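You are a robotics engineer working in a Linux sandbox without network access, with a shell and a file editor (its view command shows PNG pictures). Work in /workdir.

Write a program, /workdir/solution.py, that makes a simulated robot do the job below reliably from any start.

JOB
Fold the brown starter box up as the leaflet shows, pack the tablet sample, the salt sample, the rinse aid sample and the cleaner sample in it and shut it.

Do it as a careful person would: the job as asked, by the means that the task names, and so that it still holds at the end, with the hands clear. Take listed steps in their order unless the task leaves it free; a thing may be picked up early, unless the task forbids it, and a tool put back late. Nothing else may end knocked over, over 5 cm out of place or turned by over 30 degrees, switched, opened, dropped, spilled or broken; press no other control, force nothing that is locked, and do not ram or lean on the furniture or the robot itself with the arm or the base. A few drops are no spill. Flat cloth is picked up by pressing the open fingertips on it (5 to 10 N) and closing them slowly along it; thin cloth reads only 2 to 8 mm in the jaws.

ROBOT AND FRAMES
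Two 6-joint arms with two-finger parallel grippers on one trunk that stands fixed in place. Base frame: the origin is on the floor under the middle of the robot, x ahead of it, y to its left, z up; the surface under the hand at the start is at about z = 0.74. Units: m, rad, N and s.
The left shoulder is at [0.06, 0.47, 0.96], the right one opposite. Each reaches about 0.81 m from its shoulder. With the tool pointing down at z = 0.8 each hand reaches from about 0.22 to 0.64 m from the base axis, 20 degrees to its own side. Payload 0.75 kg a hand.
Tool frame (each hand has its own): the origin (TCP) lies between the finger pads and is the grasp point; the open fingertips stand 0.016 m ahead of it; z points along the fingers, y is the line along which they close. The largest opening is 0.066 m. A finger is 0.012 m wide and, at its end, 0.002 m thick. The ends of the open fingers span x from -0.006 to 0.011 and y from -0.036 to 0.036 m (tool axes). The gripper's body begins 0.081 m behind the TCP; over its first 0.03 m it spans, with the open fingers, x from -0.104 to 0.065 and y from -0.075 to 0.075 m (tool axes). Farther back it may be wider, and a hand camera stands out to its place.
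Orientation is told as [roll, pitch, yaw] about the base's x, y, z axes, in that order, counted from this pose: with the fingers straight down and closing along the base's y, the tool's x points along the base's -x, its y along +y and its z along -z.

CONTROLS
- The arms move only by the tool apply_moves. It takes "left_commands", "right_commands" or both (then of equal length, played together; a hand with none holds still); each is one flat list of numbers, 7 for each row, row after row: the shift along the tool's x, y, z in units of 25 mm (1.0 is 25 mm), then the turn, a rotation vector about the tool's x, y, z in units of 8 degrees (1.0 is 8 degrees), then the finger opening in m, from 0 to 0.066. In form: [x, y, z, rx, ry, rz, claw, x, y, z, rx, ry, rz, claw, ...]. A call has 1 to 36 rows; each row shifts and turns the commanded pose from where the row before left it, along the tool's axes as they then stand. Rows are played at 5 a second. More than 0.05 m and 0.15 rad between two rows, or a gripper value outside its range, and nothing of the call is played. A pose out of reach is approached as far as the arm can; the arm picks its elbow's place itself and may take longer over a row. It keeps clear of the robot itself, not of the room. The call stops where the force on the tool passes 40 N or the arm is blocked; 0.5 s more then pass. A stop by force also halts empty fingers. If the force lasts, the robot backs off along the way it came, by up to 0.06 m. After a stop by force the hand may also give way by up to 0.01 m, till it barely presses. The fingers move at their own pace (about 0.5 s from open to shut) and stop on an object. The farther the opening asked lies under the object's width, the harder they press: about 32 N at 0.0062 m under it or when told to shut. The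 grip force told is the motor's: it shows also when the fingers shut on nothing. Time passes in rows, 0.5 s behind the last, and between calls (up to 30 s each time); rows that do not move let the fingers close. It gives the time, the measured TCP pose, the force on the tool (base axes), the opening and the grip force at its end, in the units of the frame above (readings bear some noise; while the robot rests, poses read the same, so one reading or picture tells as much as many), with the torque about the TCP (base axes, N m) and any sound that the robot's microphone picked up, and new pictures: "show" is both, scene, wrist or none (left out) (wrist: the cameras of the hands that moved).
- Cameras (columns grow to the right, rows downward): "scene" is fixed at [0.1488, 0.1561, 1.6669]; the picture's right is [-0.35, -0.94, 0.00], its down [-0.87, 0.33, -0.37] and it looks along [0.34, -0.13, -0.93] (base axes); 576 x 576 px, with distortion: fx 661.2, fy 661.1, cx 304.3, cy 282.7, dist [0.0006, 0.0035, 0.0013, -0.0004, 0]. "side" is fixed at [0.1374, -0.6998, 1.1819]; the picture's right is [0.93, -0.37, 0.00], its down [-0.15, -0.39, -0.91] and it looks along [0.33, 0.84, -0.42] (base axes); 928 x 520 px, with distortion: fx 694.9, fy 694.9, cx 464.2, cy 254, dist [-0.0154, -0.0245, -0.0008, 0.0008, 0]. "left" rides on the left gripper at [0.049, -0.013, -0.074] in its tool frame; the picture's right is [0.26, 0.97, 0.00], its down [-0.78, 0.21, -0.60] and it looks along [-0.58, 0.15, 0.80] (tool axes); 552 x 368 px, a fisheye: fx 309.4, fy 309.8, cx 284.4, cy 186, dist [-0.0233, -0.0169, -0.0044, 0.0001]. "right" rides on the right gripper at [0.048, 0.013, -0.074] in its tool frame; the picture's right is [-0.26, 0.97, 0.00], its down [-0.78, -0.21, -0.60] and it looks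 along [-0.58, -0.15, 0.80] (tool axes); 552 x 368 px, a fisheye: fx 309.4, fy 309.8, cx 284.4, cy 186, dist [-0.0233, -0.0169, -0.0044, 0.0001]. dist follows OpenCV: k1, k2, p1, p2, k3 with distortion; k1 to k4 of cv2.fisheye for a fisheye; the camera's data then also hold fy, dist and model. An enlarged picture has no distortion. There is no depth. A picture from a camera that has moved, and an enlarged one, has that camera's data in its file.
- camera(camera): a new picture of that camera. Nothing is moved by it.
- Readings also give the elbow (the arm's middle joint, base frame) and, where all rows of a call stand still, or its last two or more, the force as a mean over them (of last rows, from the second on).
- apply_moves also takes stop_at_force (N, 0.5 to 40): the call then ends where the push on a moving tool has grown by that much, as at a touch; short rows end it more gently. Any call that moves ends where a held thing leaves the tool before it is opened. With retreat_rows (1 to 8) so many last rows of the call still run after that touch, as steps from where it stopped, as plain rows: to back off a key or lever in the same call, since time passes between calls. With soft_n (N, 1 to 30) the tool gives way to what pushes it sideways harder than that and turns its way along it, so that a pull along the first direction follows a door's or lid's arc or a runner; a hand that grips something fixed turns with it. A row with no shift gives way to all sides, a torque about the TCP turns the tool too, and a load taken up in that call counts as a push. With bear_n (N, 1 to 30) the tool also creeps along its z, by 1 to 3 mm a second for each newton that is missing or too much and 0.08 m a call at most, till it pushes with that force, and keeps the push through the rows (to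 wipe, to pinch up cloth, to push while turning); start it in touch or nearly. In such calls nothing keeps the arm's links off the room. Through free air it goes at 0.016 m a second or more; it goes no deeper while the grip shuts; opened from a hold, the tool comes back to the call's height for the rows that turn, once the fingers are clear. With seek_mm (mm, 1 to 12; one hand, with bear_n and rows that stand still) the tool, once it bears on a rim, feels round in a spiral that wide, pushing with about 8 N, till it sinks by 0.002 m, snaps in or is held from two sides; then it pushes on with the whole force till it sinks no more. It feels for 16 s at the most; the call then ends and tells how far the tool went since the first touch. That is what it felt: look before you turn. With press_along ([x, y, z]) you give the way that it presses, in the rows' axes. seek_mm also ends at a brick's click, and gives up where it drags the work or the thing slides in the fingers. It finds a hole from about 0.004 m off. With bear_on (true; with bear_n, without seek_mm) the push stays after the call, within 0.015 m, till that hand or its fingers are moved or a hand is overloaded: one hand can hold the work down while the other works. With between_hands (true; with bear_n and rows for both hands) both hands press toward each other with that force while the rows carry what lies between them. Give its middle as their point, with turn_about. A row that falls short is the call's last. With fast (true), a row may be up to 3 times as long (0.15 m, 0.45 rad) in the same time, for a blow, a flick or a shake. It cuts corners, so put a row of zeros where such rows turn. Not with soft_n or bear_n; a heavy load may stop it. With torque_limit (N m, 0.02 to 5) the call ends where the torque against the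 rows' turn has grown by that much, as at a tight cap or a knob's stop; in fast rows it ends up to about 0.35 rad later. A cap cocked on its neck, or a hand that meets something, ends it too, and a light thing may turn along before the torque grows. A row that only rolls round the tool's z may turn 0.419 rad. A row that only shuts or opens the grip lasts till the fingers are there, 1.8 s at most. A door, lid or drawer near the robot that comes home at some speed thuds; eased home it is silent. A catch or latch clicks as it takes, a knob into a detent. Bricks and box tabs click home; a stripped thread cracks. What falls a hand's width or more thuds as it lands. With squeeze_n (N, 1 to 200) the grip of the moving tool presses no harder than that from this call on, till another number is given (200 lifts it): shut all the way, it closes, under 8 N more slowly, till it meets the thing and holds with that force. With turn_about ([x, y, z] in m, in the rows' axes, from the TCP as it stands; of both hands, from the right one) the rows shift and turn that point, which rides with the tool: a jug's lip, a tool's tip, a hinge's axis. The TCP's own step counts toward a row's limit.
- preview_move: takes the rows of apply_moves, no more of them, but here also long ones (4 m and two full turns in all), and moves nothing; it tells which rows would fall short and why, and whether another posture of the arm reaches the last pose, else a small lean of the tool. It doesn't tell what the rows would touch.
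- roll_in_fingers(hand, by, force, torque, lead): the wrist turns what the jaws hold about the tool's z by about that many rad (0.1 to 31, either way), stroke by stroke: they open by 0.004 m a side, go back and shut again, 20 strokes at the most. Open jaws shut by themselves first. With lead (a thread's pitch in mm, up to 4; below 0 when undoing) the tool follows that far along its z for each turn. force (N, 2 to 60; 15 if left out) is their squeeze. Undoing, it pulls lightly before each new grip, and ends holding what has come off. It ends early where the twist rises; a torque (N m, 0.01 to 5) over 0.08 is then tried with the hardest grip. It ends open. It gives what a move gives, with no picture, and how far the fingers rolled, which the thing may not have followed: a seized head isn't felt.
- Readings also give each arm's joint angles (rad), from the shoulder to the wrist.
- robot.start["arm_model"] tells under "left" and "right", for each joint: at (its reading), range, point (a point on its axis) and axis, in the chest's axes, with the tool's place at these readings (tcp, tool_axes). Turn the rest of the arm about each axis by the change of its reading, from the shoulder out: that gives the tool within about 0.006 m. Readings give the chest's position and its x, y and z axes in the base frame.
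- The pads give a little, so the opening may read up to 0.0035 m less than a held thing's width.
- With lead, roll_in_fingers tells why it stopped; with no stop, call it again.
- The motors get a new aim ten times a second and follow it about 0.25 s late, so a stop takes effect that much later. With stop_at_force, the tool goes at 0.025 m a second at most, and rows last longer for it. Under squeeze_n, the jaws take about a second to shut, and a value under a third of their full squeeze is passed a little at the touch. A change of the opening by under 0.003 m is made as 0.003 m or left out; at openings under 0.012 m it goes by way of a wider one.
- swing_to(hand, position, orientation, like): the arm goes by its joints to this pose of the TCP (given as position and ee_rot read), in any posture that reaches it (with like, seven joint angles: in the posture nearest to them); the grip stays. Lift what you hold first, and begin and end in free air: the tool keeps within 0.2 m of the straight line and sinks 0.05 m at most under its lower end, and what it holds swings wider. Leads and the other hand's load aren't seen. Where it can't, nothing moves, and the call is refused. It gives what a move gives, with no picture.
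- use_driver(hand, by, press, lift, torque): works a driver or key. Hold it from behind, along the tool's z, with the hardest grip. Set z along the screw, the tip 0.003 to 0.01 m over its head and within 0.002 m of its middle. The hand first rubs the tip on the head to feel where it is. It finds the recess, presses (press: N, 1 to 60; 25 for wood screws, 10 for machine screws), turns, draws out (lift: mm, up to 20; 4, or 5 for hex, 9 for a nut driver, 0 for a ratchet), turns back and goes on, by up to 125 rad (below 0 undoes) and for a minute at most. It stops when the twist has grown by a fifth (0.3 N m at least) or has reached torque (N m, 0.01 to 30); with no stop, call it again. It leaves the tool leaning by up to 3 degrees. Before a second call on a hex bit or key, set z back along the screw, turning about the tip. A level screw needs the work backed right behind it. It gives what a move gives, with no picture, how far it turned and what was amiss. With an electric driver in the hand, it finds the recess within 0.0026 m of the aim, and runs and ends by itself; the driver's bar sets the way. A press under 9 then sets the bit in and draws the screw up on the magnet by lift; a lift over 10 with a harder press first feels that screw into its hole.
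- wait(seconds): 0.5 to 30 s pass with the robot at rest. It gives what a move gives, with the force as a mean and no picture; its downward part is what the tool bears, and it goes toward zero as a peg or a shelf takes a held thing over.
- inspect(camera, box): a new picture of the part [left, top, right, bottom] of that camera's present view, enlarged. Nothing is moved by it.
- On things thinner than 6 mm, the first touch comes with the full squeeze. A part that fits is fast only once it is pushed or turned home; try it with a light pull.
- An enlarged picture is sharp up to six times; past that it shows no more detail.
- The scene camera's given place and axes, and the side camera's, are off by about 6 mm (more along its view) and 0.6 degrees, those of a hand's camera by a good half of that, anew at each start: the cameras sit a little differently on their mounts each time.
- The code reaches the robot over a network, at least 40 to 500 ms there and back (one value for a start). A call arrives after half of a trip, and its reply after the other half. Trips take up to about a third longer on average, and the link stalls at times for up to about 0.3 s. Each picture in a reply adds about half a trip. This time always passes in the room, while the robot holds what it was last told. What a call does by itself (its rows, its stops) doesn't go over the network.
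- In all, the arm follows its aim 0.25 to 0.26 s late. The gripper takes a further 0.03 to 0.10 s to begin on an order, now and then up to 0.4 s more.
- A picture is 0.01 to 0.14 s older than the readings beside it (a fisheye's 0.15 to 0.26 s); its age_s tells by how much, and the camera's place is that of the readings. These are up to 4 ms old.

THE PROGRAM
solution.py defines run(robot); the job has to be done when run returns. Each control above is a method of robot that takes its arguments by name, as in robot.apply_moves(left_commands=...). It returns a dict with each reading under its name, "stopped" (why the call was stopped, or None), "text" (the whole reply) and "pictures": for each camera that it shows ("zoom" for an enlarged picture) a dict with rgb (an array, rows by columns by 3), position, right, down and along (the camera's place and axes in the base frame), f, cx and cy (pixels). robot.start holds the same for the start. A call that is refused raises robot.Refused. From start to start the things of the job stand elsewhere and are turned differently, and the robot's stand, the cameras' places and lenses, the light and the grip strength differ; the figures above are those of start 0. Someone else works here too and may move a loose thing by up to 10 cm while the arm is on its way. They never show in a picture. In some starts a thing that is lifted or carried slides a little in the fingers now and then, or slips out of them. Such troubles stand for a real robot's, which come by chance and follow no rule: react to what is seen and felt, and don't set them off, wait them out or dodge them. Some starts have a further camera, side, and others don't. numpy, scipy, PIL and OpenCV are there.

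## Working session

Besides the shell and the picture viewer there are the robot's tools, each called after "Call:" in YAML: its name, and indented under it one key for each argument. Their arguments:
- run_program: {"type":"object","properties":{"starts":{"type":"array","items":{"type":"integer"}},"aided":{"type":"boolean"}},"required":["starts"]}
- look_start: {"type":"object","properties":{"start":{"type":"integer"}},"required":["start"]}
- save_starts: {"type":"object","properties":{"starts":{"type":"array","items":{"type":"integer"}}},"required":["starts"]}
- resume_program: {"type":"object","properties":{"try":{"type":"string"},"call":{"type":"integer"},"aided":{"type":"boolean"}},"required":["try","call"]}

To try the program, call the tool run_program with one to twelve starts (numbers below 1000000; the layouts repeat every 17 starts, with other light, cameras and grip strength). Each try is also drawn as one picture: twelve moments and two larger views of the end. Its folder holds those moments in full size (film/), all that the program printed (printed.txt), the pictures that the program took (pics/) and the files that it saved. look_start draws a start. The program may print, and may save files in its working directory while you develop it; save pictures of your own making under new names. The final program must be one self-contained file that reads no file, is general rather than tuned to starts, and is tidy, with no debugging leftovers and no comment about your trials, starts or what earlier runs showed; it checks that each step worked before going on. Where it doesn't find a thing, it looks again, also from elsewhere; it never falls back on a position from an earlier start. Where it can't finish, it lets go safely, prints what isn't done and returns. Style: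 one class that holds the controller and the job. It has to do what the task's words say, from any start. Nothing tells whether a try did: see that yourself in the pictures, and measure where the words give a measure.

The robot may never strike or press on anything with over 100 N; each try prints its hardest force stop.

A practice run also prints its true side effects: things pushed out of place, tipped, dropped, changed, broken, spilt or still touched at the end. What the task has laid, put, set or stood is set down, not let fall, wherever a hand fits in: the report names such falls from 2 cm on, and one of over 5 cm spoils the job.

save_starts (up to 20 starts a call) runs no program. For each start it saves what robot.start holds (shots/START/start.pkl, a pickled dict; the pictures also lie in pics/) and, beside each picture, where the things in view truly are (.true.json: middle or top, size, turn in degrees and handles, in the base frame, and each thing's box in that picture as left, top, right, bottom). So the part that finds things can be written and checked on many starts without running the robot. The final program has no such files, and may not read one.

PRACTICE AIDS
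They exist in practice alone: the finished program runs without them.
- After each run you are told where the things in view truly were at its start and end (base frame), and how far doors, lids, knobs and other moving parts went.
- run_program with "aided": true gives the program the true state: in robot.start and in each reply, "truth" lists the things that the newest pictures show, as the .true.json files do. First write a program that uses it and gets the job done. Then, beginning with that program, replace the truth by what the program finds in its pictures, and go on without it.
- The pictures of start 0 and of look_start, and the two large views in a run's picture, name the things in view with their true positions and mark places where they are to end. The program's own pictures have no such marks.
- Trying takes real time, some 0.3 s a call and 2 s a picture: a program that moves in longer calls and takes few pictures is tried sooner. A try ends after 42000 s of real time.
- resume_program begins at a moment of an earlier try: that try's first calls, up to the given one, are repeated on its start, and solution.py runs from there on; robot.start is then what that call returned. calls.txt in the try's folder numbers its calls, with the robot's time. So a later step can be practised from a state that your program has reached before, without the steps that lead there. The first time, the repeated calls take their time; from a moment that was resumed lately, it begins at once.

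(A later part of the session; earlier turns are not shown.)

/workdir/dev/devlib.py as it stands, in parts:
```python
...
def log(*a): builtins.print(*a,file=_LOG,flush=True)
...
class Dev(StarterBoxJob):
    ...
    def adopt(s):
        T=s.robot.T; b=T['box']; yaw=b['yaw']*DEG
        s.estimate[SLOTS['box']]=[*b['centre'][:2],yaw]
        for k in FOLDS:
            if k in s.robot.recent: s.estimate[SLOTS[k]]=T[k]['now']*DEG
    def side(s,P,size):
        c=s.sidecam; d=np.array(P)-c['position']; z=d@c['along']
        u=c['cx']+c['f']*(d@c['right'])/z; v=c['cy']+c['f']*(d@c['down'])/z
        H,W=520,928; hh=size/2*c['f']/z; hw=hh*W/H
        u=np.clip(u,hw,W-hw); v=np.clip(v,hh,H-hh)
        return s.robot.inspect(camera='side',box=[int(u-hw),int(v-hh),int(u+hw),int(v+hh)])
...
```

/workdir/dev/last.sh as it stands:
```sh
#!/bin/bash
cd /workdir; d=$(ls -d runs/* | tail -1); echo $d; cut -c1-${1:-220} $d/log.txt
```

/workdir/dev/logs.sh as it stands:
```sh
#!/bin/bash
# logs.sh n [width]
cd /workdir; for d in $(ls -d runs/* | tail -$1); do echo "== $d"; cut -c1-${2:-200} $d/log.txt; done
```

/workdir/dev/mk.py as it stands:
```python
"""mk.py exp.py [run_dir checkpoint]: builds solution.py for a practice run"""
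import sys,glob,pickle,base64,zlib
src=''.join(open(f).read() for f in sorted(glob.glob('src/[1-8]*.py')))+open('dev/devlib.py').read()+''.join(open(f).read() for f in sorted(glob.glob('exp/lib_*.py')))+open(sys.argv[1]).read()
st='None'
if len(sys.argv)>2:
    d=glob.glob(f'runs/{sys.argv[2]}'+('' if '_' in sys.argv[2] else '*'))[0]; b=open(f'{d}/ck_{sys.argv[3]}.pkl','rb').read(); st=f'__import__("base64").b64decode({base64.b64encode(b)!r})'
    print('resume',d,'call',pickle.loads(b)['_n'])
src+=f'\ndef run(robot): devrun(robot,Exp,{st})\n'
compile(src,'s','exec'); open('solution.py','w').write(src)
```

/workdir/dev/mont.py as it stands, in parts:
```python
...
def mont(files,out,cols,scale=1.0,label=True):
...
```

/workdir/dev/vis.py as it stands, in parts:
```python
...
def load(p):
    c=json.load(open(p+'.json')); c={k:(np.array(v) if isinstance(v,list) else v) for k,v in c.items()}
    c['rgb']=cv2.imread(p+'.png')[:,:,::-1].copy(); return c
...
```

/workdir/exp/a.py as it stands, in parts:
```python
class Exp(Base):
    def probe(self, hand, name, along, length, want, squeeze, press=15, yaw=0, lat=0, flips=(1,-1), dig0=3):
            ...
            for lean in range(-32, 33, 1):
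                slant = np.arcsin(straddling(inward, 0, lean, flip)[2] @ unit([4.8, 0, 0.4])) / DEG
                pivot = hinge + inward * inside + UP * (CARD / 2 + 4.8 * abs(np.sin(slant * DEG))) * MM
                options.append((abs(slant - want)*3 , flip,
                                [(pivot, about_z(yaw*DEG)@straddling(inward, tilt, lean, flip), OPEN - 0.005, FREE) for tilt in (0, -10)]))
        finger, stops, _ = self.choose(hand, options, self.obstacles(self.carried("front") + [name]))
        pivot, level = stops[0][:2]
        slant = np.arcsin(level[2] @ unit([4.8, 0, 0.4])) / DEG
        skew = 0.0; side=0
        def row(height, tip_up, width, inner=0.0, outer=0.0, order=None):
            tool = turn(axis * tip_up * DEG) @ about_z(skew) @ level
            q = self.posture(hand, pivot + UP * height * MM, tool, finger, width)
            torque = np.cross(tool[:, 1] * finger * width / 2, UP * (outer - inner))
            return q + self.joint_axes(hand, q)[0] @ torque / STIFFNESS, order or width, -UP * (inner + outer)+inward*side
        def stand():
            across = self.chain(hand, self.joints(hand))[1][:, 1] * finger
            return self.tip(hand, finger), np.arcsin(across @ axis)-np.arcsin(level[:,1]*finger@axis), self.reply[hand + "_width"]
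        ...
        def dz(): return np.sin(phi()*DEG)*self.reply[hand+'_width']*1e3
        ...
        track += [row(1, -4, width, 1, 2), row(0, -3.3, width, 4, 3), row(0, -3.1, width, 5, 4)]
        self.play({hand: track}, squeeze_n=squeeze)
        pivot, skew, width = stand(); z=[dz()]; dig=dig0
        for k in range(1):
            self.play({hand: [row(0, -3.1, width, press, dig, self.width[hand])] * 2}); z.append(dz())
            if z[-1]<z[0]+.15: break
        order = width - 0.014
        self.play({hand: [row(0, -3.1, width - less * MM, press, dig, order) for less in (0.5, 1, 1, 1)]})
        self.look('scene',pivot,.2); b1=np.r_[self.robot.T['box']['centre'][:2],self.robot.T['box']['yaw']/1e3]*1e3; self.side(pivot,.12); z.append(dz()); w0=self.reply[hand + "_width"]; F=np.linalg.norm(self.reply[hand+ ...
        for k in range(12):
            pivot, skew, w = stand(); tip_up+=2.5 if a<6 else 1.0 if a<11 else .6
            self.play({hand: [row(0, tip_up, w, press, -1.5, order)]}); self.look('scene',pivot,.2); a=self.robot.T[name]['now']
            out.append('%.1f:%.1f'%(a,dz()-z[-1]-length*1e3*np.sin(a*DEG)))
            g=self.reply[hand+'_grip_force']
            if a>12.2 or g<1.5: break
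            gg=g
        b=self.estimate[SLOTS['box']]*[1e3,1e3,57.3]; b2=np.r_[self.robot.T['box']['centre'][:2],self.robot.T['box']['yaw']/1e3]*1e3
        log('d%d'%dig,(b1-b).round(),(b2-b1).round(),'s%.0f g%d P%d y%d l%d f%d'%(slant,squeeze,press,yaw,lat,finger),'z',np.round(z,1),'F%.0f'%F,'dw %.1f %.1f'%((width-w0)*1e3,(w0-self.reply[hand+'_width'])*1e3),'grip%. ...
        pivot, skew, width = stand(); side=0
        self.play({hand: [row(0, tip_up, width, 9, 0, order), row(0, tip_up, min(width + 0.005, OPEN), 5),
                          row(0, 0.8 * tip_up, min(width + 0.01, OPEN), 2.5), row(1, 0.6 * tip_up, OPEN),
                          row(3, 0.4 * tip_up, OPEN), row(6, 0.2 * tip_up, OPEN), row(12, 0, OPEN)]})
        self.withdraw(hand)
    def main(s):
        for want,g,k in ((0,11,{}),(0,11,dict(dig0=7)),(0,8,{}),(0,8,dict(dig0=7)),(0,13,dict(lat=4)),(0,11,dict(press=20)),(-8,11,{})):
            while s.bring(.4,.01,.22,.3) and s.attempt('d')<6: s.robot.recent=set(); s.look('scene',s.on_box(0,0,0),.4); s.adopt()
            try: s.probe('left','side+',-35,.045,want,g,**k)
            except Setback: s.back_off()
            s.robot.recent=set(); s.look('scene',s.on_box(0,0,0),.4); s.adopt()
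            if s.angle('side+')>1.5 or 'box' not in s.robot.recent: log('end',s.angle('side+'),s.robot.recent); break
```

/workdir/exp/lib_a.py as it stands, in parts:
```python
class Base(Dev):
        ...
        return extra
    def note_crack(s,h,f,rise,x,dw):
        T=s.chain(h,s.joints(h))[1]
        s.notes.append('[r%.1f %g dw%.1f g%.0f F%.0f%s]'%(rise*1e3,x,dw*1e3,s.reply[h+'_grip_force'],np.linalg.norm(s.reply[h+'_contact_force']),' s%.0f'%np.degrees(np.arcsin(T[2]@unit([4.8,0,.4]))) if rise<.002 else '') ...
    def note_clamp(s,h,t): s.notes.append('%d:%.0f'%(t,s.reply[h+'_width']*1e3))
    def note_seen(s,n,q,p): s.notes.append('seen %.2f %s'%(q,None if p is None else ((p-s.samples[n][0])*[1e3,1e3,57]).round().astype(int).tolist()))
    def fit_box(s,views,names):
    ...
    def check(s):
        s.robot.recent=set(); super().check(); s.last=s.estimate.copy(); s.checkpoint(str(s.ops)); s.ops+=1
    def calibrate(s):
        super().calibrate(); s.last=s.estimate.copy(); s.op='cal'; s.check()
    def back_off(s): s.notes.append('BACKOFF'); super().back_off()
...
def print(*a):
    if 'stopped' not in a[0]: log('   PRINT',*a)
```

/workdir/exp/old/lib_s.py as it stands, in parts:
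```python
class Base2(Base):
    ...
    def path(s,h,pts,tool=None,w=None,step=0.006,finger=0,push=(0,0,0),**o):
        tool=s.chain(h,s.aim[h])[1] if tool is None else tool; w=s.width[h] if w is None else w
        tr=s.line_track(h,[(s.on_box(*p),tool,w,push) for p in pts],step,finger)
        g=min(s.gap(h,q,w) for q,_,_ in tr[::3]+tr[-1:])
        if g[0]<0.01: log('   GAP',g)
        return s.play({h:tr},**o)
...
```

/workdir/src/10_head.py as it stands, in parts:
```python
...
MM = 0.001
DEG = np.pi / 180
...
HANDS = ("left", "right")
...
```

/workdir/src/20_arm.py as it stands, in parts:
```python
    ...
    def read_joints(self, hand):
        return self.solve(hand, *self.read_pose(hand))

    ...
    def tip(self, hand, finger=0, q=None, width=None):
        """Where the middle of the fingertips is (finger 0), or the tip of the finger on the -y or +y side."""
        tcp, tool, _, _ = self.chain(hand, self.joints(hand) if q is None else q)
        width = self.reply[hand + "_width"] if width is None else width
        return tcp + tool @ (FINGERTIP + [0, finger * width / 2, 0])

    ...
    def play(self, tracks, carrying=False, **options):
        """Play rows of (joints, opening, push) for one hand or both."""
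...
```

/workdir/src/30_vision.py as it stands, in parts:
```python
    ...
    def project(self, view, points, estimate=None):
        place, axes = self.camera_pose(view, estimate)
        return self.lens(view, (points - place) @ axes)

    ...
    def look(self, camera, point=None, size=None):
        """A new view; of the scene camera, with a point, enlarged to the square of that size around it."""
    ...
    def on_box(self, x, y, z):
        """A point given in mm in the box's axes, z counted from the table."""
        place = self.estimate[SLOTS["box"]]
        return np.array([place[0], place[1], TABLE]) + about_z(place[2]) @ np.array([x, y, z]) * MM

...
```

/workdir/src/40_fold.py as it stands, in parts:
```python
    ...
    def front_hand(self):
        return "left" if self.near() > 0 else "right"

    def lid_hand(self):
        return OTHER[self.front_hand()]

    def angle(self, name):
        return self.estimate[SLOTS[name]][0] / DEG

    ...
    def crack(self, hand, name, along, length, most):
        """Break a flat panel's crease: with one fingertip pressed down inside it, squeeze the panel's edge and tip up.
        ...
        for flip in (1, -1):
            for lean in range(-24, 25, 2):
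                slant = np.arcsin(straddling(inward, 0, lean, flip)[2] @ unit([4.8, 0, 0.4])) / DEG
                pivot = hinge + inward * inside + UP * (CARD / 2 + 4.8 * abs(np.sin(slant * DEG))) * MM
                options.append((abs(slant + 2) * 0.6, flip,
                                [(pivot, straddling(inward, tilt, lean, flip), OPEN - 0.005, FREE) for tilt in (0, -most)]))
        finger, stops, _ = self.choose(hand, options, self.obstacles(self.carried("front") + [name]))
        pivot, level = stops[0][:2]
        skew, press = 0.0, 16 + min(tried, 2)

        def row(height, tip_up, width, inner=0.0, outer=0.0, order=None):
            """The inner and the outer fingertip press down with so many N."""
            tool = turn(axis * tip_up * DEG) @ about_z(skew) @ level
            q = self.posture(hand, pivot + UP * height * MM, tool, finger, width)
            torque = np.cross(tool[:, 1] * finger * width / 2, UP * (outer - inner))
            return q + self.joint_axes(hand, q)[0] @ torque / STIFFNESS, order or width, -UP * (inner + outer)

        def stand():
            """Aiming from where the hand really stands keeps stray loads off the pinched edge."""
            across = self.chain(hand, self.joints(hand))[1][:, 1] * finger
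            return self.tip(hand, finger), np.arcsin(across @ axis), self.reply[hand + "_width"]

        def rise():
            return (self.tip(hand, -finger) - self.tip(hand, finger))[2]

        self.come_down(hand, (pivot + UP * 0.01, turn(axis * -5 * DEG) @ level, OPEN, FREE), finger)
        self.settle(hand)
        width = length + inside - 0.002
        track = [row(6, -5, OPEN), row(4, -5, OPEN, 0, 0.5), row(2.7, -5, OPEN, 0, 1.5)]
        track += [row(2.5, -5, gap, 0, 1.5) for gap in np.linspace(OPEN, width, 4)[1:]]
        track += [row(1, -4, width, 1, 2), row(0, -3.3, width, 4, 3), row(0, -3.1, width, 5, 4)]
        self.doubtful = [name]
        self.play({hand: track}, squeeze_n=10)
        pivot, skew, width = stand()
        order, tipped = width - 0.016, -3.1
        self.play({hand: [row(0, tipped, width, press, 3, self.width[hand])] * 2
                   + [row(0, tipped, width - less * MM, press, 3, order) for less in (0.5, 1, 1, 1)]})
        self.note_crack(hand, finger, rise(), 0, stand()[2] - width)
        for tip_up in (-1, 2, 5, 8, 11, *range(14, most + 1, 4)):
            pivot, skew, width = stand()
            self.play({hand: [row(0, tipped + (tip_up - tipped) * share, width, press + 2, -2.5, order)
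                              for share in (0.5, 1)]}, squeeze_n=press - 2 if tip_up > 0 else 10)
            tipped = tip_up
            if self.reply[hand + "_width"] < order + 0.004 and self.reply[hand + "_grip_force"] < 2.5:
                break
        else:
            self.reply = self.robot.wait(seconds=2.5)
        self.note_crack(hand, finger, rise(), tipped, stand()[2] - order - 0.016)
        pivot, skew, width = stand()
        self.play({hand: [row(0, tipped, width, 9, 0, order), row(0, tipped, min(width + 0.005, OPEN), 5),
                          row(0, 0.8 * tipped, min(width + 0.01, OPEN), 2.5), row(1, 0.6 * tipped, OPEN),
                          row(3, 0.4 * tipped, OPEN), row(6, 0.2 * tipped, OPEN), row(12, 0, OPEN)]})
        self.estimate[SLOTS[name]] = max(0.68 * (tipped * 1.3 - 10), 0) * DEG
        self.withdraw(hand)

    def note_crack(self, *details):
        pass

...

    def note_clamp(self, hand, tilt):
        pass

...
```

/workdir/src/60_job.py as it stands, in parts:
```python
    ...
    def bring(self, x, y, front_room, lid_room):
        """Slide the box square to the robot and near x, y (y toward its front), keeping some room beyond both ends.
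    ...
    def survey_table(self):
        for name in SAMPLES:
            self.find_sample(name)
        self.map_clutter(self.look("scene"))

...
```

Call:
run_program:
  starts: [0,3,5]
  aided: true

```text
start 0: the program ran to its end; ended at 582 s after 383 calls; force stops 0; side effects: none; picture: runs/079_start0/film.png
truly, at the start (base frame, m): brown starter box middle [0.39, 0.051, 0.741], turned 156.0 degrees; tablet sample middle [0.607, 0.236, 0.749], turned 27.0 degrees; brown starter box inside top [0.389, 0.05, 0.743], turned 156.0 degrees; salt sample middle [0.627, 0.069, 0.749], turned 21.0 degrees; rinse aid sample middle [0.633, -0.105, 0.749], turned -170.0 degrees; cleaner sample middle [0.535, -0.166, 0.749], turned -116.0 degrees; brass hose adapter middle [0.358, 0.312, 0.759], turned -90.0 degrees; blue coil middle [0.446, 0.329, 0.755], turned -83.0 degrees; brown starter box inner wall middle [0.449, 0.184, 0.741], turned to 0.0 degrees (shut 90.0, open 0.0); brown starter box wall top middle [0.438, 0.161, 0.741], turned to -0.0 degrees (shut 90.0, open 0.0); brown starter box right front ear middle [0.325, 0.186, 0.741], turned to -0.0 degrees (shut 90.0, open 0.0); brown starter box front wall middle [0.428, 0.137, 0.741], turned to -0.0 degrees (shut 90.0, open 0.0); brown starter box lid middle [0.316, -0.116, 0.741], turned to -0.0 degrees (shut 90.0, open 0.0); yellow strainer middle [0.348, 0.375, 0.75], turned -90.0 degrees; brown starter box left lid wing middle [0.41, -0.161, 0.741], turned to 0.0 degrees (shut 90.0, open 0.0); brown starter box lid flap middle [0.282, -0.194, 0.741], turned to 0.0 degrees (shut 90.0, open 0.0)
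truly, at the end (base frame, m): brown starter box middle [0.358, 0.035, 0.742], turned 176.0 degrees; tablet sample middle [0.607, 0.236, 0.749], turned 27.0 degrees; brown starter box inside top [0.358, 0.033, 0.743], turned 176.0 degrees; salt sample middle [0.627, 0.069, 0.749], turned 21.0 degrees; rinse aid sample middle [0.633, -0.105, 0.749], turned -170.0 degrees; cleaner sample middle [0.553, -0.162, 0.749], turned -93.0 degrees; green flow restrictor middle [0.353, 0.43, 0.746], turned -90.0 degrees; yellow strainer middle [0.348, 0.375, 0.75], turned -90.0 degrees; brass hose adapter middle [0.358, 0.312, 0.759], turned -90.0 degrees; bamboo tray middle [0.423, -0.463, 0.751], turned -90.0 degrees; orange coil middle [0.446, 0.411, 0.755], turned -95.0 degrees; blue coil middle [0.446, 0.329, 0.755], turned -83.0 degrees; inlet valve body middle [0.452, 0.54, 0.765], turned -90.0 degrees; brown starter box lid flap middle [0.337, -0.231, 0.746], turned to 13.9 degrees (shut 90.0, open 0.0); black yoke middle [0.533, 0.37, 0.75], turned -86.0 degrees; brown starter box inner wall middle [0.369, 0.18, 0.747], turned to 13.0 degrees (shut 90.0, open 0.0)
truly, parts that move: brown starter box inner wall turns from 90 (shut) to 0 (open) degrees: 0 at the start, 0 to 33.7 on the way, 13 at the end; brown starter box wall top turns from 90 (shut) to 0 (open) degrees: -0 at the start, -0 to 12.3 on the way, 0.3 at the end; brown starter box right front ear turns from 90 (shut) to 0 (open) degrees: -0 at the start, -0 to -0 on the way, -0 at the end; brown starter box front wall turns from 90 (shut) to 0 (open) degrees: -0 at the start, -0.1 to 0.1 on the way, -0 at the end; brown starter box lid turns from 90 (shut) to 0 (open) degrees: -0 at the start, -0 to 0.1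 on the way, -0 at the end; brown starter box left lid wing turns from 90 (shut) to 0 (open) degrees: 0 at the start, 0 to 31.2 on the way, 12.6 at the end; brown starter box lid flap turns from 90 (shut) to 0 (open) degrees: 0 at the start, 0 to 33.6 on the way, 13.9 at the end; brown starter box back wall turns from 90 (shut) to 0 (open) degrees: -0 at the start, -0.1 to -0 on the way, 0 at the end

start 3: the program ran to its end; ended at 626 s after 425 calls; force stops 0; side effects: none; picture: runs/079_start3/film.png
truly, at the start (base frame, m): brown starter box middle [0.395, -0.025, 0.741], turned 179.0 degrees; tablet sample middle [0.606, -0.083, 0.749], turned 175.0 degrees; brown starter box inside top [0.395, -0.026, 0.743], turned 179.0 degrees; salt sample middle [0.604, 0.042, 0.749], turned -166.0 degrees; rinse aid sample middle [0.677, -0.167, 0.749], turned -104.0 degrees; cleaner sample middle [0.595, -0.258, 0.749], turned 136.0 degrees; brown starter box front wall middle [0.396, 0.07, 0.741], turned to -0.0 degrees (shut 90.0, open 0.0); brown starter box wall top middle [0.396, 0.096, 0.741], turned to -0.0 degrees (shut 90.0, open 0.0); brown starter box right front ear middle [0.282, 0.074, 0.741], turned to -0.0 degrees (shut 90.0, open 0.0); brown starter box lid middle [0.392, -0.208, 0.741], turned to -0.0 degrees (shut 90.0, open 0.0); brown starter box inner wall middle [0.397, 0.121, 0.741], turned to 0.0 degrees (shut 90.0, open 0.0); brown starter box right side middle [0.28, -0.023, 0.741], turned to 0.0 degrees (shut 90.0, open 0.0); brown starter box lid flap middle [0.391, -0.292, 0.741], turned to 0.0 degrees (shut 90.0, open 0.0); brown starter box right lid wing middle [0.288, -0.209, 0.741], turned to 0.0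 degrees (shut 90.0, open 0.0); brown starter box back wall middle [0.393, -0.119, 0.741], turned to -0.0 degrees (shut 90.0, open 0.0); brass hose adapter middle [0.358, 0.212, 0.759], turned -90.0 degrees
truly, at the end (base frame, m): brown starter box middle [0.347, 0.007, 0.742], turned 179.0 degrees; tablet sample middle [0.606, -0.083, 0.749], turned 175.0 degrees; brown starter box inside top [0.347, 0.005, 0.743], turned 179.0 degrees; salt sample middle [0.604, 0.042, 0.749], turned -166.0 degrees; rinse aid sample middle [0.677, -0.167, 0.749], turned -104.0 degrees; cleaner sample middle [0.595, -0.258, 0.749], turned 136.0 degrees; green flow restrictor middle [0.353, 0.33, 0.746], turned -90.0 degrees; inlet valve body middle [0.452, 0.44, 0.765], turned -90.0 degrees; yellow strainer middle [0.348, 0.275, 0.75], turned -90.0 degrees; brown starter box lid flap middle [0.341, -0.261, 0.746], turned to 13.9 degrees (shut 90.0, open 0.0); orange coil middle [0.446, 0.311, 0.755], turned -95.0 degrees; bamboo tray middle [0.423, -0.563, 0.751], turned -90.0 degrees; brass hose adapter middle [0.358, 0.212, 0.759], turned -90.0 degrees; plunger block middle [0.433, 0.61, 0.748], turned -90.0 degrees; blue coil middle [0.446, 0.229, 0.755], turned -83.0 degrees; brown starter box right lid wing middle [0.239, -0.177, 0.746], turned to 14.6 degrees (shut 90.0, open 0.0)
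truly, parts that move: brown starter box front wall turns from 90 (shut) to 0 (open) degrees: -0 at the start, -0.2 to -0 on the way, -0 at the end; brown starter box wall top turns from 90 (shut) to 0 (open) degrees: -0 at the start, -0 to 9.4 on the way, 0.3 at the end; brown starter box right front ear turns from 90 (shut) to 0 (open) degrees: -0 at the start, -0 to -0 on the way, 0 at the end; brown starter box lid turns from 90 (shut) to 0 (open) degrees: -0 at the start, -0 to 0.1 on the way, 0 at the end; brown starter box inner wall turns from 90 (shut) to 0 (open) degrees: 0 at the start, -0.3 to 33.9 on the way, 13.3 at the end; brown starter box right side turns from 90 (shut) to 0 (open) degrees: 0 at the start, 0 to 17.5 on the way, 3.3 at the end; brown starter box lid flap turns from 90 (shut) to 0 (open) degrees: 0 at the start, 0 to 34.9 on the way, 13.9 at the end; brown starter box right lid wing turns from 90 (shut) to 0 (open) degrees: 0 at the start, 0 to 34.6 on the way, 14.6 at the end

start 5: the program ran to its end; ended at 586 s after 377 calls; force stops 0; side effects: none; picture: runs/079_start5/film.png
truly, at the start (base frame, m): brown starter box middle [0.378, -0.123, 0.741], turned -1.0 degrees; tablet sample middle [0.614, 0.151, 0.749], turned -50.0 degrees; brown starter box inside top [0.378, -0.122, 0.743], turned -1.0 degrees; salt sample middle [0.561, 0.038, 0.749], turned -157.0 degrees; rinse aid sample middle [0.602, -0.102, 0.749], turned -140.0 degrees; cleaner sample middle [0.658, -0.312, 0.749], turned -125.0 degrees; brown starter box inner wall middle [0.376, -0.269, 0.741], turned to 0.0 degrees (shut 90.0, open 0.0); brown starter box wall top middle [0.376, -0.244, 0.741], turned to -0.0 degrees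 (shut 90.0, open 0.0); brown starter box front wall middle [0.377, -0.218, 0.741], turned to -0.0 degrees (shut 90.0, open 0.0); brown starter box right front ear middle [0.491, -0.221, 0.741], turned to -0.0 degrees (shut 90.0, open 0.0); brown starter box left lid wing middle [0.276, 0.064, 0.741], turned to 0.0 degrees (shut 90.0, open 0.0); brown starter box left front ear middle [0.263, -0.219, 0.741], turned to -0.0 degrees (shut 90.0, open 0.0); brown starter box lid middle [0.38, 0.06, 0.741], turned to 0.0 degrees (shut 90.0, open 0.0); brown starter box left back ear middle [0.265, -0.029, 0.741], turned to 0.0 degrees (shut 90.0, open 0.0); brown starter box right side middle [0.492, -0.125, 0.741], turned to 0.0 degrees (shut 90.0, open 0.0); brown starter box lid flap middle [0.38, 0.144, 0.741], turned to 0.0 degrees (shut 90.0, open 0.0)
truly, at the end (base frame, m): brown starter box middle [0.357, -0.124, 0.742], turned 1.0 degrees; tablet sample middle [0.614, 0.151, 0.749], turned -50.0 degrees; brown starter box inside top [0.357, -0.122, 0.743], turned 1.0 degrees; salt sample middle [0.566, 0.036, 0.749], turned -156.0 degrees; rinse aid sample middle [0.602, -0.102, 0.749], turned -140.0 degrees; cleaner sample middle [0.658, -0.312, 0.749], turned -125.0 degrees; green flow restrictor middle [0.353, 0.33, 0.746], turned -90.0 degrees; inlet valve body middle [0.452, 0.44, 0.765], turned -90.0 degrees; yellow strainer middle [0.348, 0.275, 0.75], turned -90.0 degrees; brown starter box inner wall middle [0.359, -0.269, 0.745], turned to 6.0 degrees (shut 90.0, open 0.0); orange coil middle [0.446, 0.311, 0.755], turned -95.0 degrees; bamboo tray middle [0.423, -0.563, 0.751], turned -90.0 degrees; steel plunger middle [0.433, 0.588, 0.765], turned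 -90.0 degrees; brown starter box wall top middle [0.359, -0.244, 0.742], turned to 1.6 degrees (shut 90.0, open 0.0); brass hose adapter middle [0.358, 0.212, 0.759], turned -90.0 degrees; brown starter box left front ear middle [0.245, -0.222, 0.746], turned to 0.0 degrees (shut 90.0, open 0.0)
truly, parts that move: brown starter box inner wall turns from 90 (shut) to 0 (open) degrees: 0 at the start, 0 to 22.2 on the way, 6 at the end; brown starter box wall top turns from 90 (shut) to 0 (open) degrees: -0 at the start, -0 to 14.7 on the way, 1.6 at the end; brown starter box front wall turns from 90 (shut) to 0 (open) degrees: -0 at the start, -0.1 to -0 on the way, -0 at the end; brown starter box right front ear turns from 90 (shut) to 0 (open) degrees: -0 at the start, -0 to -0 on the way, 0 at the end; brown starter box left lid wing turns from 90 (shut) to 0 (open) degrees: 0 at the start, 0 to 21.9 on the way, 5.1 at the end; brown starter box left front ear turns from 90 (shut) to 0 (open) degrees: -0 at the start, -0 to -0 on the way, 0 at the end; brown starter box lid turns from 90 (shut) to 0 (open) degrees: 0 at the start, 0 to 0.1 on the way, 0 at the end; brown starter box left back ear turns from 90 (shut) to 0 (open) degrees: 0 at the start, 0 to 0 on the way, 0 at the end
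```

```bash
cd /workdir; dev/logs.sh 3 190
```

```text
== runs/079_start0
 0 c58 t77 cal |  =>  @390,51,156 d[6, -1, 0]
 1 c80 t114 drag |  =>  @399,33,174 d[4, 3, -6]
 2 c112 t161 crack side+ | [r-2.3 0 dw-0.3 g9 F26 s-3] [r21.7 30 dw-11.5 g11 F27] => side+14 @408,30,173 d[9, -3, -1]
 3 c134 t195 drag |  =>  @404,24,179 d[4, -6, -1]
 4 c163 t242 crack wing+ | [r-2.5 0 dw-0.3 g9 F26 s-3] [r19.3 26 dw-7.9 g13 F27] => wing+16 @409,26,180 d[5, 2, 1]
 5 c181 t274 drag |  =>  @398,28,-180 d[3, -2, 0]
 6 c214 t324 crack inner | [r-2.6 0 dw-0.4 g9 F24 s-3] [r25.5 38 dw-11.9 g10 F29] => inner13 @399,23,-179 d[1, -5, 1]
 7 c234 t359 drag |  =>  @388,28,-179 d[3, -2, 1]
 8 c263 t403 crack flap | [r-2.2 0 dw-4.3 g8 F16 s-4] [r17.3 26 dw-9.9 g12 F25] => flap14 @387,32,-179 d[-1, 4, 0]
 9 c285 t440 drag |  =>  @362,33,-179 d[7, 3, 1]
10 c310 t477 crack side- | [r-2.0 0 dw-4.6 g9 F20 s-4] [r5.7 8 dw-13.5 g0 F17] =>  @357,32,-178 d[-5, -1, 1]
11 c329 t506 crack side- | [r-2.1 0 dw-5.3 g9 F19 s-4] [r1.8 2 dw-14.6 g1 F19 s-4] =>  @354,30,-178 d[-3, -2, 0]
12 c354 t542 crack wing- | [r-2.5 0 dw-5.9 g9 F19 s-3] [r9.0 14 dw-13.8 g0 F14] => wing-4  
13 c383 t582 crack wing- | [r-2.3 0 dw-3.9 g8 F15 s-3] [r15.4 26 dw-15.1 g4 F15] => wing-13 @358,35,176 d[6, 4, -5]
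== runs/079_start3
 0 c61 t80 cal |  =>   
 1 c85 t116 drag |  =>  @399,-1,180 d[4, -3, 0]
 2 c112 t153 crack side+ | [r-1.8 0 dw-3.2 g9 F27 s-3] [r8.9 14 dw-17.0 g0 F21] =>  @403,-3,179 d[4, -2, -1]
 3 c137 t189 crack side+ | [r-2.1 0 dw-4.8 g9 F26 s-2] [r11.0 18 dw-17.2 g0 F23] => side+3 @406,-3,179 d[3, 0, 0]
 4 c163 t226 crack wing+ | [r-2.3 0 dw-3.2 g10 F19 s-3] [r9.9 18 dw-17.5 g0 F19] => wing+5 @409,-4,179 d[3, -1, 0]
 5 c192 t267 crack wing+ | [r-1.7 0 dw-11.9 g5 F16 s-3] [r15.8 26 dw-14.0 g9 F31] => wing+15 @412,-2,180 d[3, 2, 1]
 6 c212 t302 drag |  =>  @400,-1,180 d[5, -3, 0]
 7 c239 t340 crack inner | [r-2.2 0 dw-3.9 g9 F17 s1] [r16.2 26 dw-16.6 g0 F26] =>   
 8 c270 t382 crack inner | [r-2.5 0 dw-1.4 g8 F25 s-13] [r25.2 38 dw-11.8 g12 F37] => inner13 @398,-6,-180 d[-1, -4, 0]
 9 c290 t416 drag |  =>  @389,-1,-180 d[4, -3, 0]
10 c318 t458 crack flap | [r-2.3 0 dw-0.4 g9 F28 s-3] [r16.9 26 dw-11.7 g10 F26] => flap14 @391,6,-180 d[2, 7, 0]
11 c337 t493 drag |  =>  @363,3,-180 d[8, 1, 0]
12 c360 t526 crack side- | [r-1.5 0 dw-0.3 g9 F23 s-11] [r2.1 2 dw-15.4 g2 F14] =>  @359,3,-179 d[-4, 0, 1]
13 c380 t555 crack side- | [r-0.8 0 dw-0.2 g8 F17 s-13] [r2.7 2 dw-13.5 g1 F19] =>  @355,3,-178 d[-4, 0, 1]
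14 c403 t591 crack wing- | [r-2.2 0 dw-0.4 g9 F17 s-3] [r5.1 8 dw-14.9 g0 F14] =>  @352,5,-179 d[-3, 2, -1]
15 c425 t626 crack wing- | [r-2.4 0 dw-0.4 g10 F16 s-3] [r3.0 5 dw-16.5 g0 F13] =>  @347,7,179 d[-5, 2, -2]
== runs/079_start5
 0 c61 t88 cal |  =>   
 1 c83 t124 drag |  =>  @393,-126,0 
 2 c111 t166 crack side- | [r-2.2 0 dw-7.7 g10 F18 s-3] [r11.8 18 dw-16.7 g0 F24] =>   
 3 c138 t210 crack side- | [r-2.3 0 dw-8.8 g9 F16 s-3] [r20.4 30 dw-14.5 g5 F32] => side-12  
 4 c160 t243 crack wing- | [r-1.9 0 dw-0.4 g9 F24 s-3] [r5.4 8 dw-15.6 g1 F18] =>  @398,-127,0 d[3, -1, -1]
 5 c186 t281 crack wing- | [r-1.9 0 dw-0.6 g10 F31 s-3] [r9.9 18 dw-16.9 g0 F19] => wing-5 @403,-130,-1 d[5, -3, -1]
 6 c217 t326 crack inner | [r-2.5 0 dw-2.4 g9 F26 s-3] [r22.7 38 dw-17.8 g0 F29] => inner6 @403,-127,-1 d[0, 3, 0]
 7 c236 t362 drag |  =>  @389,-124,0 d[4, 0, 0]
 8 c266 t408 crack flap | [r-2.5 0 dw-1.3 g9 F26 s-3] [r14.6 26 dw-15.4 g0 F24] => flap11 @391,-132,0 d[2, -8, 0]
 9 c285 t445 drag |  =>  @367,-124,0 d[12, 0, 0]
10 c310 t483 crack side+ | [r-2.8 0 dw-0.7 g9 F18 s-3] [r6.1 8 dw-13.0 g0 F15] =>  @363,-123,-1 d[-4, 1, -1]
11 c332 t516 crack side+ | [r-2.3 0 dw-0.7 g9 F20 s-3] [r3.4 5 dw-15.2 g2 F15] =>   
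12 c355 t551 crack wing+ | [r-2.2 0 dw-3.5 g9 F22 s-3] [r4.8 8 dw-16.5 g0 F12] =>   
13 c377 t585 crack wing+ | [r-2.5 0 dw-1.8 g9 F17 s-2] [r3.1 5 dw-15.8 g1 F13] =>   
```

```bash
cd /workdir; python3 - <<'EOF'
s=open('exp/a.py').read()
s=s.replace("self.side(pivot,.12); z.append","self.side(pivot,.12); self.wz(hand,-finger); z.append")
s=s.replace("out.append('%.1f:%.1f'%(a,dz()-z[-1]-length*1e3*np.sin(a*DEG)))","out.append('%.1f:%.1f:%.1f'%(a,dz()-z[-1]-length*1e3*np.sin(a*DEG),(w0-self.reply[hand+'_width'])*1e3))")
s=s.replace("'F%.0f'%F,","'F%.0f>%.0f'%(F,np.linalg.norm(self.reply[hand+'_contact_force'])),")
a=s.index("    def main")
s=s[:a]+'''    def wz(s,h,f):
        v=dict(s.wp,camera=h,joints={h:s.read_joints(h) for h in HANDS}); u,w=s.project(v,s.tip(h,f)); s.robot.inspect(camera=h,box=[int(u-54),int(w-36),int(u+54),int(w+36)])
    def main(s):
        s.wp={k:v for k,v in s.look('left').items() if k not in('brown','light')}
        for want,g,k in ((0,8,{}),(0,11,{}),(0,11,dict(dig0=7)),(0,11,dict(press=24)),(0,15,dict(press=24,dig0=6)),(0,8,dict(press=24,dig0=6))):
            try: s.probe('left','side-',-35,.045,want,g,**k)
            except Setback: s.back_off()
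            s.robot.recent=set(); s.look('scene',s.on_box(0,0,0),.4); s.adopt()
            if s.angle('side-')>1.5 or 'box' not in s.robot.recent: log('end',s.angle('side-'),s.robot.recent); break
'''
open('exp/a.py','w').write(s)
EOF
python3 dev/mk.py exp/a.py 057_start3 2
```

```text
resume runs/057_start3 call 99
```

Call:
resume_program:
  try: "057_start3"
  call: 99
  aided: true

```text
start 3: the program ran to its end; ended at 278 s after 121 calls; force stops 1, the hardest at 43 N; side effects: none; picture: runs/080_start3/film.png
truly, at the start (base frame, m): brown starter box middle [0.395, -0.025, 0.741], turned 179.0 degrees; tablet sample middle [0.606, -0.083, 0.749], turned 175.0 degrees; brown starter box inside top [0.395, -0.026, 0.743], turned 179.0 degrees; salt sample middle [0.604, 0.042, 0.749], turned -166.0 degrees; rinse aid sample middle [0.677, -0.167, 0.749], turned -104.0 degrees; cleaner sample middle [0.595, -0.258, 0.749], turned 136.0 degrees; brown starter box front wall middle [0.396, 0.07, 0.741], turned to -0.0 degrees (shut 90.0, open 0.0); brown starter box wall top middle [0.396, 0.096, 0.741], turned to -0.0 degrees (shut 90.0, open 0.0); brown starter box right front ear middle [0.282, 0.074, 0.741], turned to -0.0 degrees (shut 90.0, open 0.0); brown starter box lid middle [0.392, -0.208, 0.741], turned to -0.0 degrees (shut 90.0, open 0.0); brown starter box inner wall middle [0.397, 0.121, 0.741], turned to 0.0 degrees (shut 90.0, open 0.0); brown starter box right side middle [0.28, -0.023, 0.741], turned to 0.0 degrees (shut 90.0, open 0.0); brown starter box lid flap middle [0.391, -0.292, 0.741], turned to 0.0 degrees (shut 90.0, open 0.0); brown starter box right lid wing middle [0.288, -0.209, 0.741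], turned to 0.0 degrees (shut 90.0, open 0.0); brown starter box back wall middle [0.393, -0.119, 0.741], turned to -0.0 degrees (shut 90.0, open 0.0); brass hose adapter middle [0.358, 0.212, 0.759], turned -90.0 degrees
truly, at the end (base frame, m): brown starter box middle [0.324, 0.004, 0.741], turned -175.0 degrees; tablet sample middle [0.606, -0.083, 0.749], turned 175.0 degrees; brown starter box inside top [0.324, 0.003, 0.743], turned -175.0 degrees; salt sample middle [0.604, 0.042, 0.749], turned -166.0 degrees; rinse aid sample middle [0.677, -0.167, 0.749], turned -104.0 degrees; cleaner sample middle [0.595, -0.258, 0.749], turned 136.0 degrees; green flow restrictor middle [0.353, 0.33, 0.746], turned -90.0 degrees; inlet valve body middle [0.452, 0.44, 0.765], turned -90.0 degrees; yellow strainer middle [0.348, 0.275, 0.75], turned -90.0 degrees; brown starter box lid flap middle [0.345, -0.263, 0.742], turned to 0.0 degrees (shut 90.0, open 0.0); orange coil middle [0.446, 0.311, 0.755], turned -95.0 degrees; bamboo tray middle [0.423, -0.563, 0.751], turned -90.0 degrees; steel plunger middle [0.433, 0.588, 0.765], turned -90.0 degrees; brass hose adapter middle [0.358, 0.212, 0.759], turned -90.0 degrees; plunger block middle [0.433, 0.61, 0.748], turned -90.0 degrees; blue coil middle [0.446, 0.229, 0.755], turned -83.0 degrees
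truly, parts that move: brown starter box front wall turns from 90 (shut) to 0 (open) degrees: -0 at the start, -0 to -0 on the way, -0 at the end; brown starter box wall top turns from 90 (shut) to 0 (open) degrees: -0 at the start, -0 to 0.1 on the way, 0.1 at the end; brown starter box right front ear turns from 90 (shut) to 0 (open) degrees: -0 at the start, -0 to -0 on the way, -0 at the end; brown starter box lid turns from 90 (shut) to 0 (open) degrees: -0 at the start, -0 to -0 on the way, -0 at the end; brown starter box inner wall turns from 90 (shut) to 0 (open) degrees: 0 at the start, 0 to 0 on the way, -0 at the end; brown starter box right side turns from 90 (shut) to 0 (open) degrees: 0 at the start, 0 to 0 on the way, 0 at the end; brown starter box lid flap turns from 90 (shut) to 0 (open) degrees: 0 at the start, 0 to 0 on the way, 0 at the end; brown starter box right lid wing turns from 90 (shut) to 0 (open) degrees: 0 at the start, 0 to 0 on the way, 0 at the end
```

```bash
cd /workdir; dev/last.sh 900; grep -n "inspect" runs/080_start3/calls.txt | grep -v scene | head -20; ls runs/080_start3/pics | head -8
```

```text
runs/080_start3
d3 [-3.  1.  1.] [1. 1. 0.] s0 g8 P15 y0 l0 f1 z [-2.5 -1.6 -1.4] F23>17 dw 0.4 12.2 grip0.1 4.7:-0.4:0.2 7.7:-0.5:0.2 8.6:-0.4:0.2 9.6:-0.4:0.5 10.7:-0.4:0.5 0.0:7.4:12.2
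d3 [-3.  0.  1.] [1. 1. 0.] s0 g11 P15 y0 l0 f1 z [-2.3 -1.7 -1.3] F21>16 dw 0.2 9.2 grip0.5 4.9:-0.6:0.0 7.9:-0.6:0.2 0.0:5.9:9.2
d7 [-3. -1.  0.] [0. 1. 0.] s0 g11 P15 y0 l0 f1 z [-2.6 -2.1 -1.7] F20>9 dw 0.5 9.4 grip0.1 5.1:-0.5:0.0 7.9:-0.4:0.2 8.7:-0.6:0.2 10.1:-0.6:0.2 10.9:-0.4:0.4 0.0:8.1:9.4
d3 [-2.  0.  0.] [1. 1. 0.] s0 g11 P24 y0 l0 f1 z [-2.6 -1.4 -1.2] F27>20 dw 0.2 11.9 grip0.3 5.1:-0.2:0.2 7.4:-0.2:0.2 0.3:5.0:11.9
d6 [-3.  0.  1.] [0. 0. 0.] s0 g15 P24 y0 l0 f1 z [-2.6 -0.9 -0.8] F29>22 dw 0.5 4.8 grip0.0 0.9:2.8:4.8
   STOP call 216 stopped in row 3 (left hand): the force on the tool passed its limit at 43 
4:4 4.7 s inspect
61:61 84.3 s inspect
84:84 115.5 s inspect
99:99 139.3 s inspect
110:110 153.8 s inspect
111:111 153.9 s inspect
112:112 154.0 s inspect
114:114 154.9 s inspect
116:116 155.8 s inspect
118:118 156.7 s inspect
120:120 157.6 s inspect
122:122 158.4 s inspect
124:124 159.8 s inspect
128:128 167.3 s inspect
135:135 178.0 s inspect
136:136 178.1 s inspect
137:137 178.2 s inspect
139:139 179.1 s inspect
141:141 180.1 s inspect
143:143 181.6 s inspect
123_zoom.json
123_zoom.png
124_left.json
124_left.png
135_zoom.json
135_zoom.png
136_zoom.json
136_zoom.png
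```

```bash
cd /workdir; python3 - <<'EOF'
import json,glob,sys
sys.path.insert(0,'dev'); from mont import mont
fs=sorted(glob.glob('runs/080_start3/pics/*_zoom.json'))
sel=[]
for f in fs:
    j=json.load(open(f)); p=j['position']
    if p[2]<1.3: sel.append(f[:-4]+'png')
print(len(sel)); mont([sel[i] for i in (0,1,8,9)],'view/m.png',2,0.75)
EOF
```

```text
10
```

View /workdir/view/m.png

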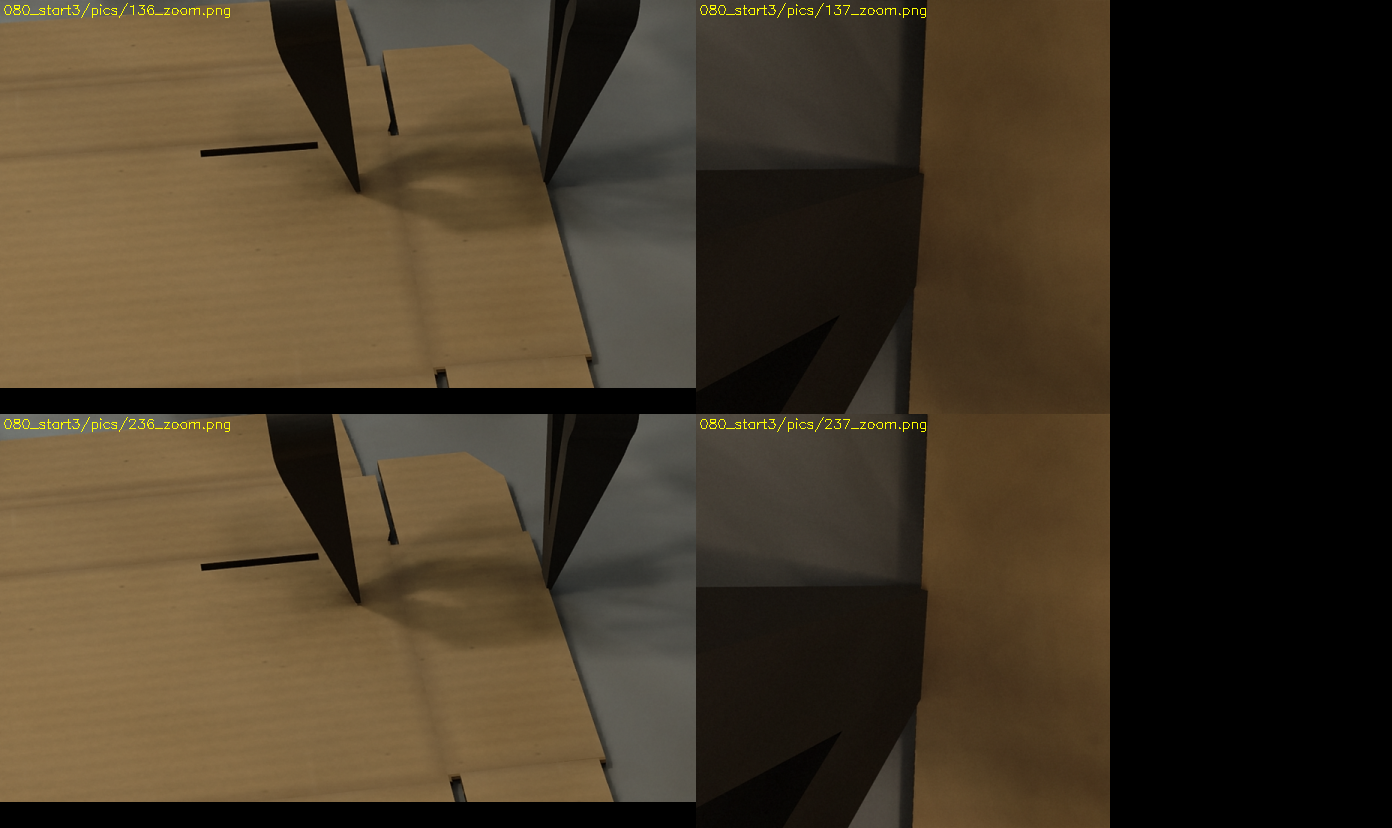

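```bash
cd /workdir; python3 - <<'EOF'
s=open('src/40_fold.py').read()
s=s.replace("skew, press = 0.0, 16 + min(tried, 2)","skew = 0.0")
a=s.index("        track += [row(1, -4, width, 1, 2)"); b=s.index("            tipped = tip_up\n")
s=s[:a]+'''        track += [row(1, -4.2, width, 1, 2), row(0, -3.7, width, 4, 3), row(0, -3.5, width, 6, 4)]
        self.doubtful = [name]
        self.play({hand: track}, squeeze_n=6)
        self.note_crack(hand, finger, rise(), 0, 0)
        pivot, skew, width = stand()
        order, tipped, press = width - 0.018, -3.5, 10.0
        self.play({hand: [row(0, tipped, width - less * MM, 7, 4, order) for less in (0.5, 1, 1, 1, 1)]})
        self.note_crack(hand, finger, rise(), 0, stand()[2] - width)
        for tip_up in (-3, -1, 2, 5, 8, 11, *range(14, most + 1, 4)):
            pivot, skew, width = stand()
            squeeze = min(0.62 * press, 12.5)
            press = np.clip(press + 32 - np.linalg.norm(self.reply[hand + "_contact_force"]), 15, min(press + 5, 23))
            self.play({hand: [row(0, tipped + (tip_up - tipped) * share, width, press, np.interp(tip_up, (-3, 5), (1, -3)), order)
                              for share in (0.5, 1)]}, squeeze_n=squeeze)
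            self.note_tip(hand, press, width)
'''+s[b:]
s=s.replace("stand()[2] - order - 0.016)","stand()[2] - order - 0.018)").replace("< order + 0.004 and","< order + 0.005 and")
s=s.replace("    def note_crack(self, *details):","    def note_tip(self, *details):\n        pass\n\n    def note_crack(self, *details):")
open('src/40_fold.py','w').write(s)
s=open('exp/lib_a.py').read()
a=s.index("    def note_crack"); b=s.index("    def note_clamp")
s=s[:a]+'''    def note_crack(s,h,f,rise,x,dw):
        s.notes.append('r%.1f'%(rise*1e3)+('@%d dw%.0f'%(x,dw*1e3) if x else ''))
    def note_tip(s,h,P,w):
        if s.cracks: s.notes.append('%.0f/%.0f/%.0f'%(P,s.reply[h+'_grip_force'],(w-s.reply[h+'_width'])*1e3))
'''+s[b:]
open('exp/lib_a.py','w').write(s)
EOF
cat > exp/six.py <<'EOF'
class Exp(Base):
    cracks=1
    def main(s):
        if not s.ops: s.calibrate(); s.survey_table()
        near, far = ("+", "-")[::s.near()]; F,B=s.front_hand(),s.lid_hand()
        for i,(x,hand,name,along,L,most) in enumerate(((.35,F,'side'+far,-35,.045,30),(.35,B,'wing'+far,196,.0375,26),(.395,F,'side'+near,-35,.045,30),(.4,B,'wing'+near,196,.0375,26),(.395,F,'inner',0,.042,38),(.385,B,'flap',0,.0365,26))):
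            if i in(0,2) and s.bring(x,.01,.19,.32): s.check()
            for k in range(2):
                try: s.crack(hand,name,along,L,most)
                except Setback: s.back_off()
                s.check()
                if s.angle(name)>5: break
EOF
python3 dev/mk.py exp/six.py
```

```text
(no output)
```

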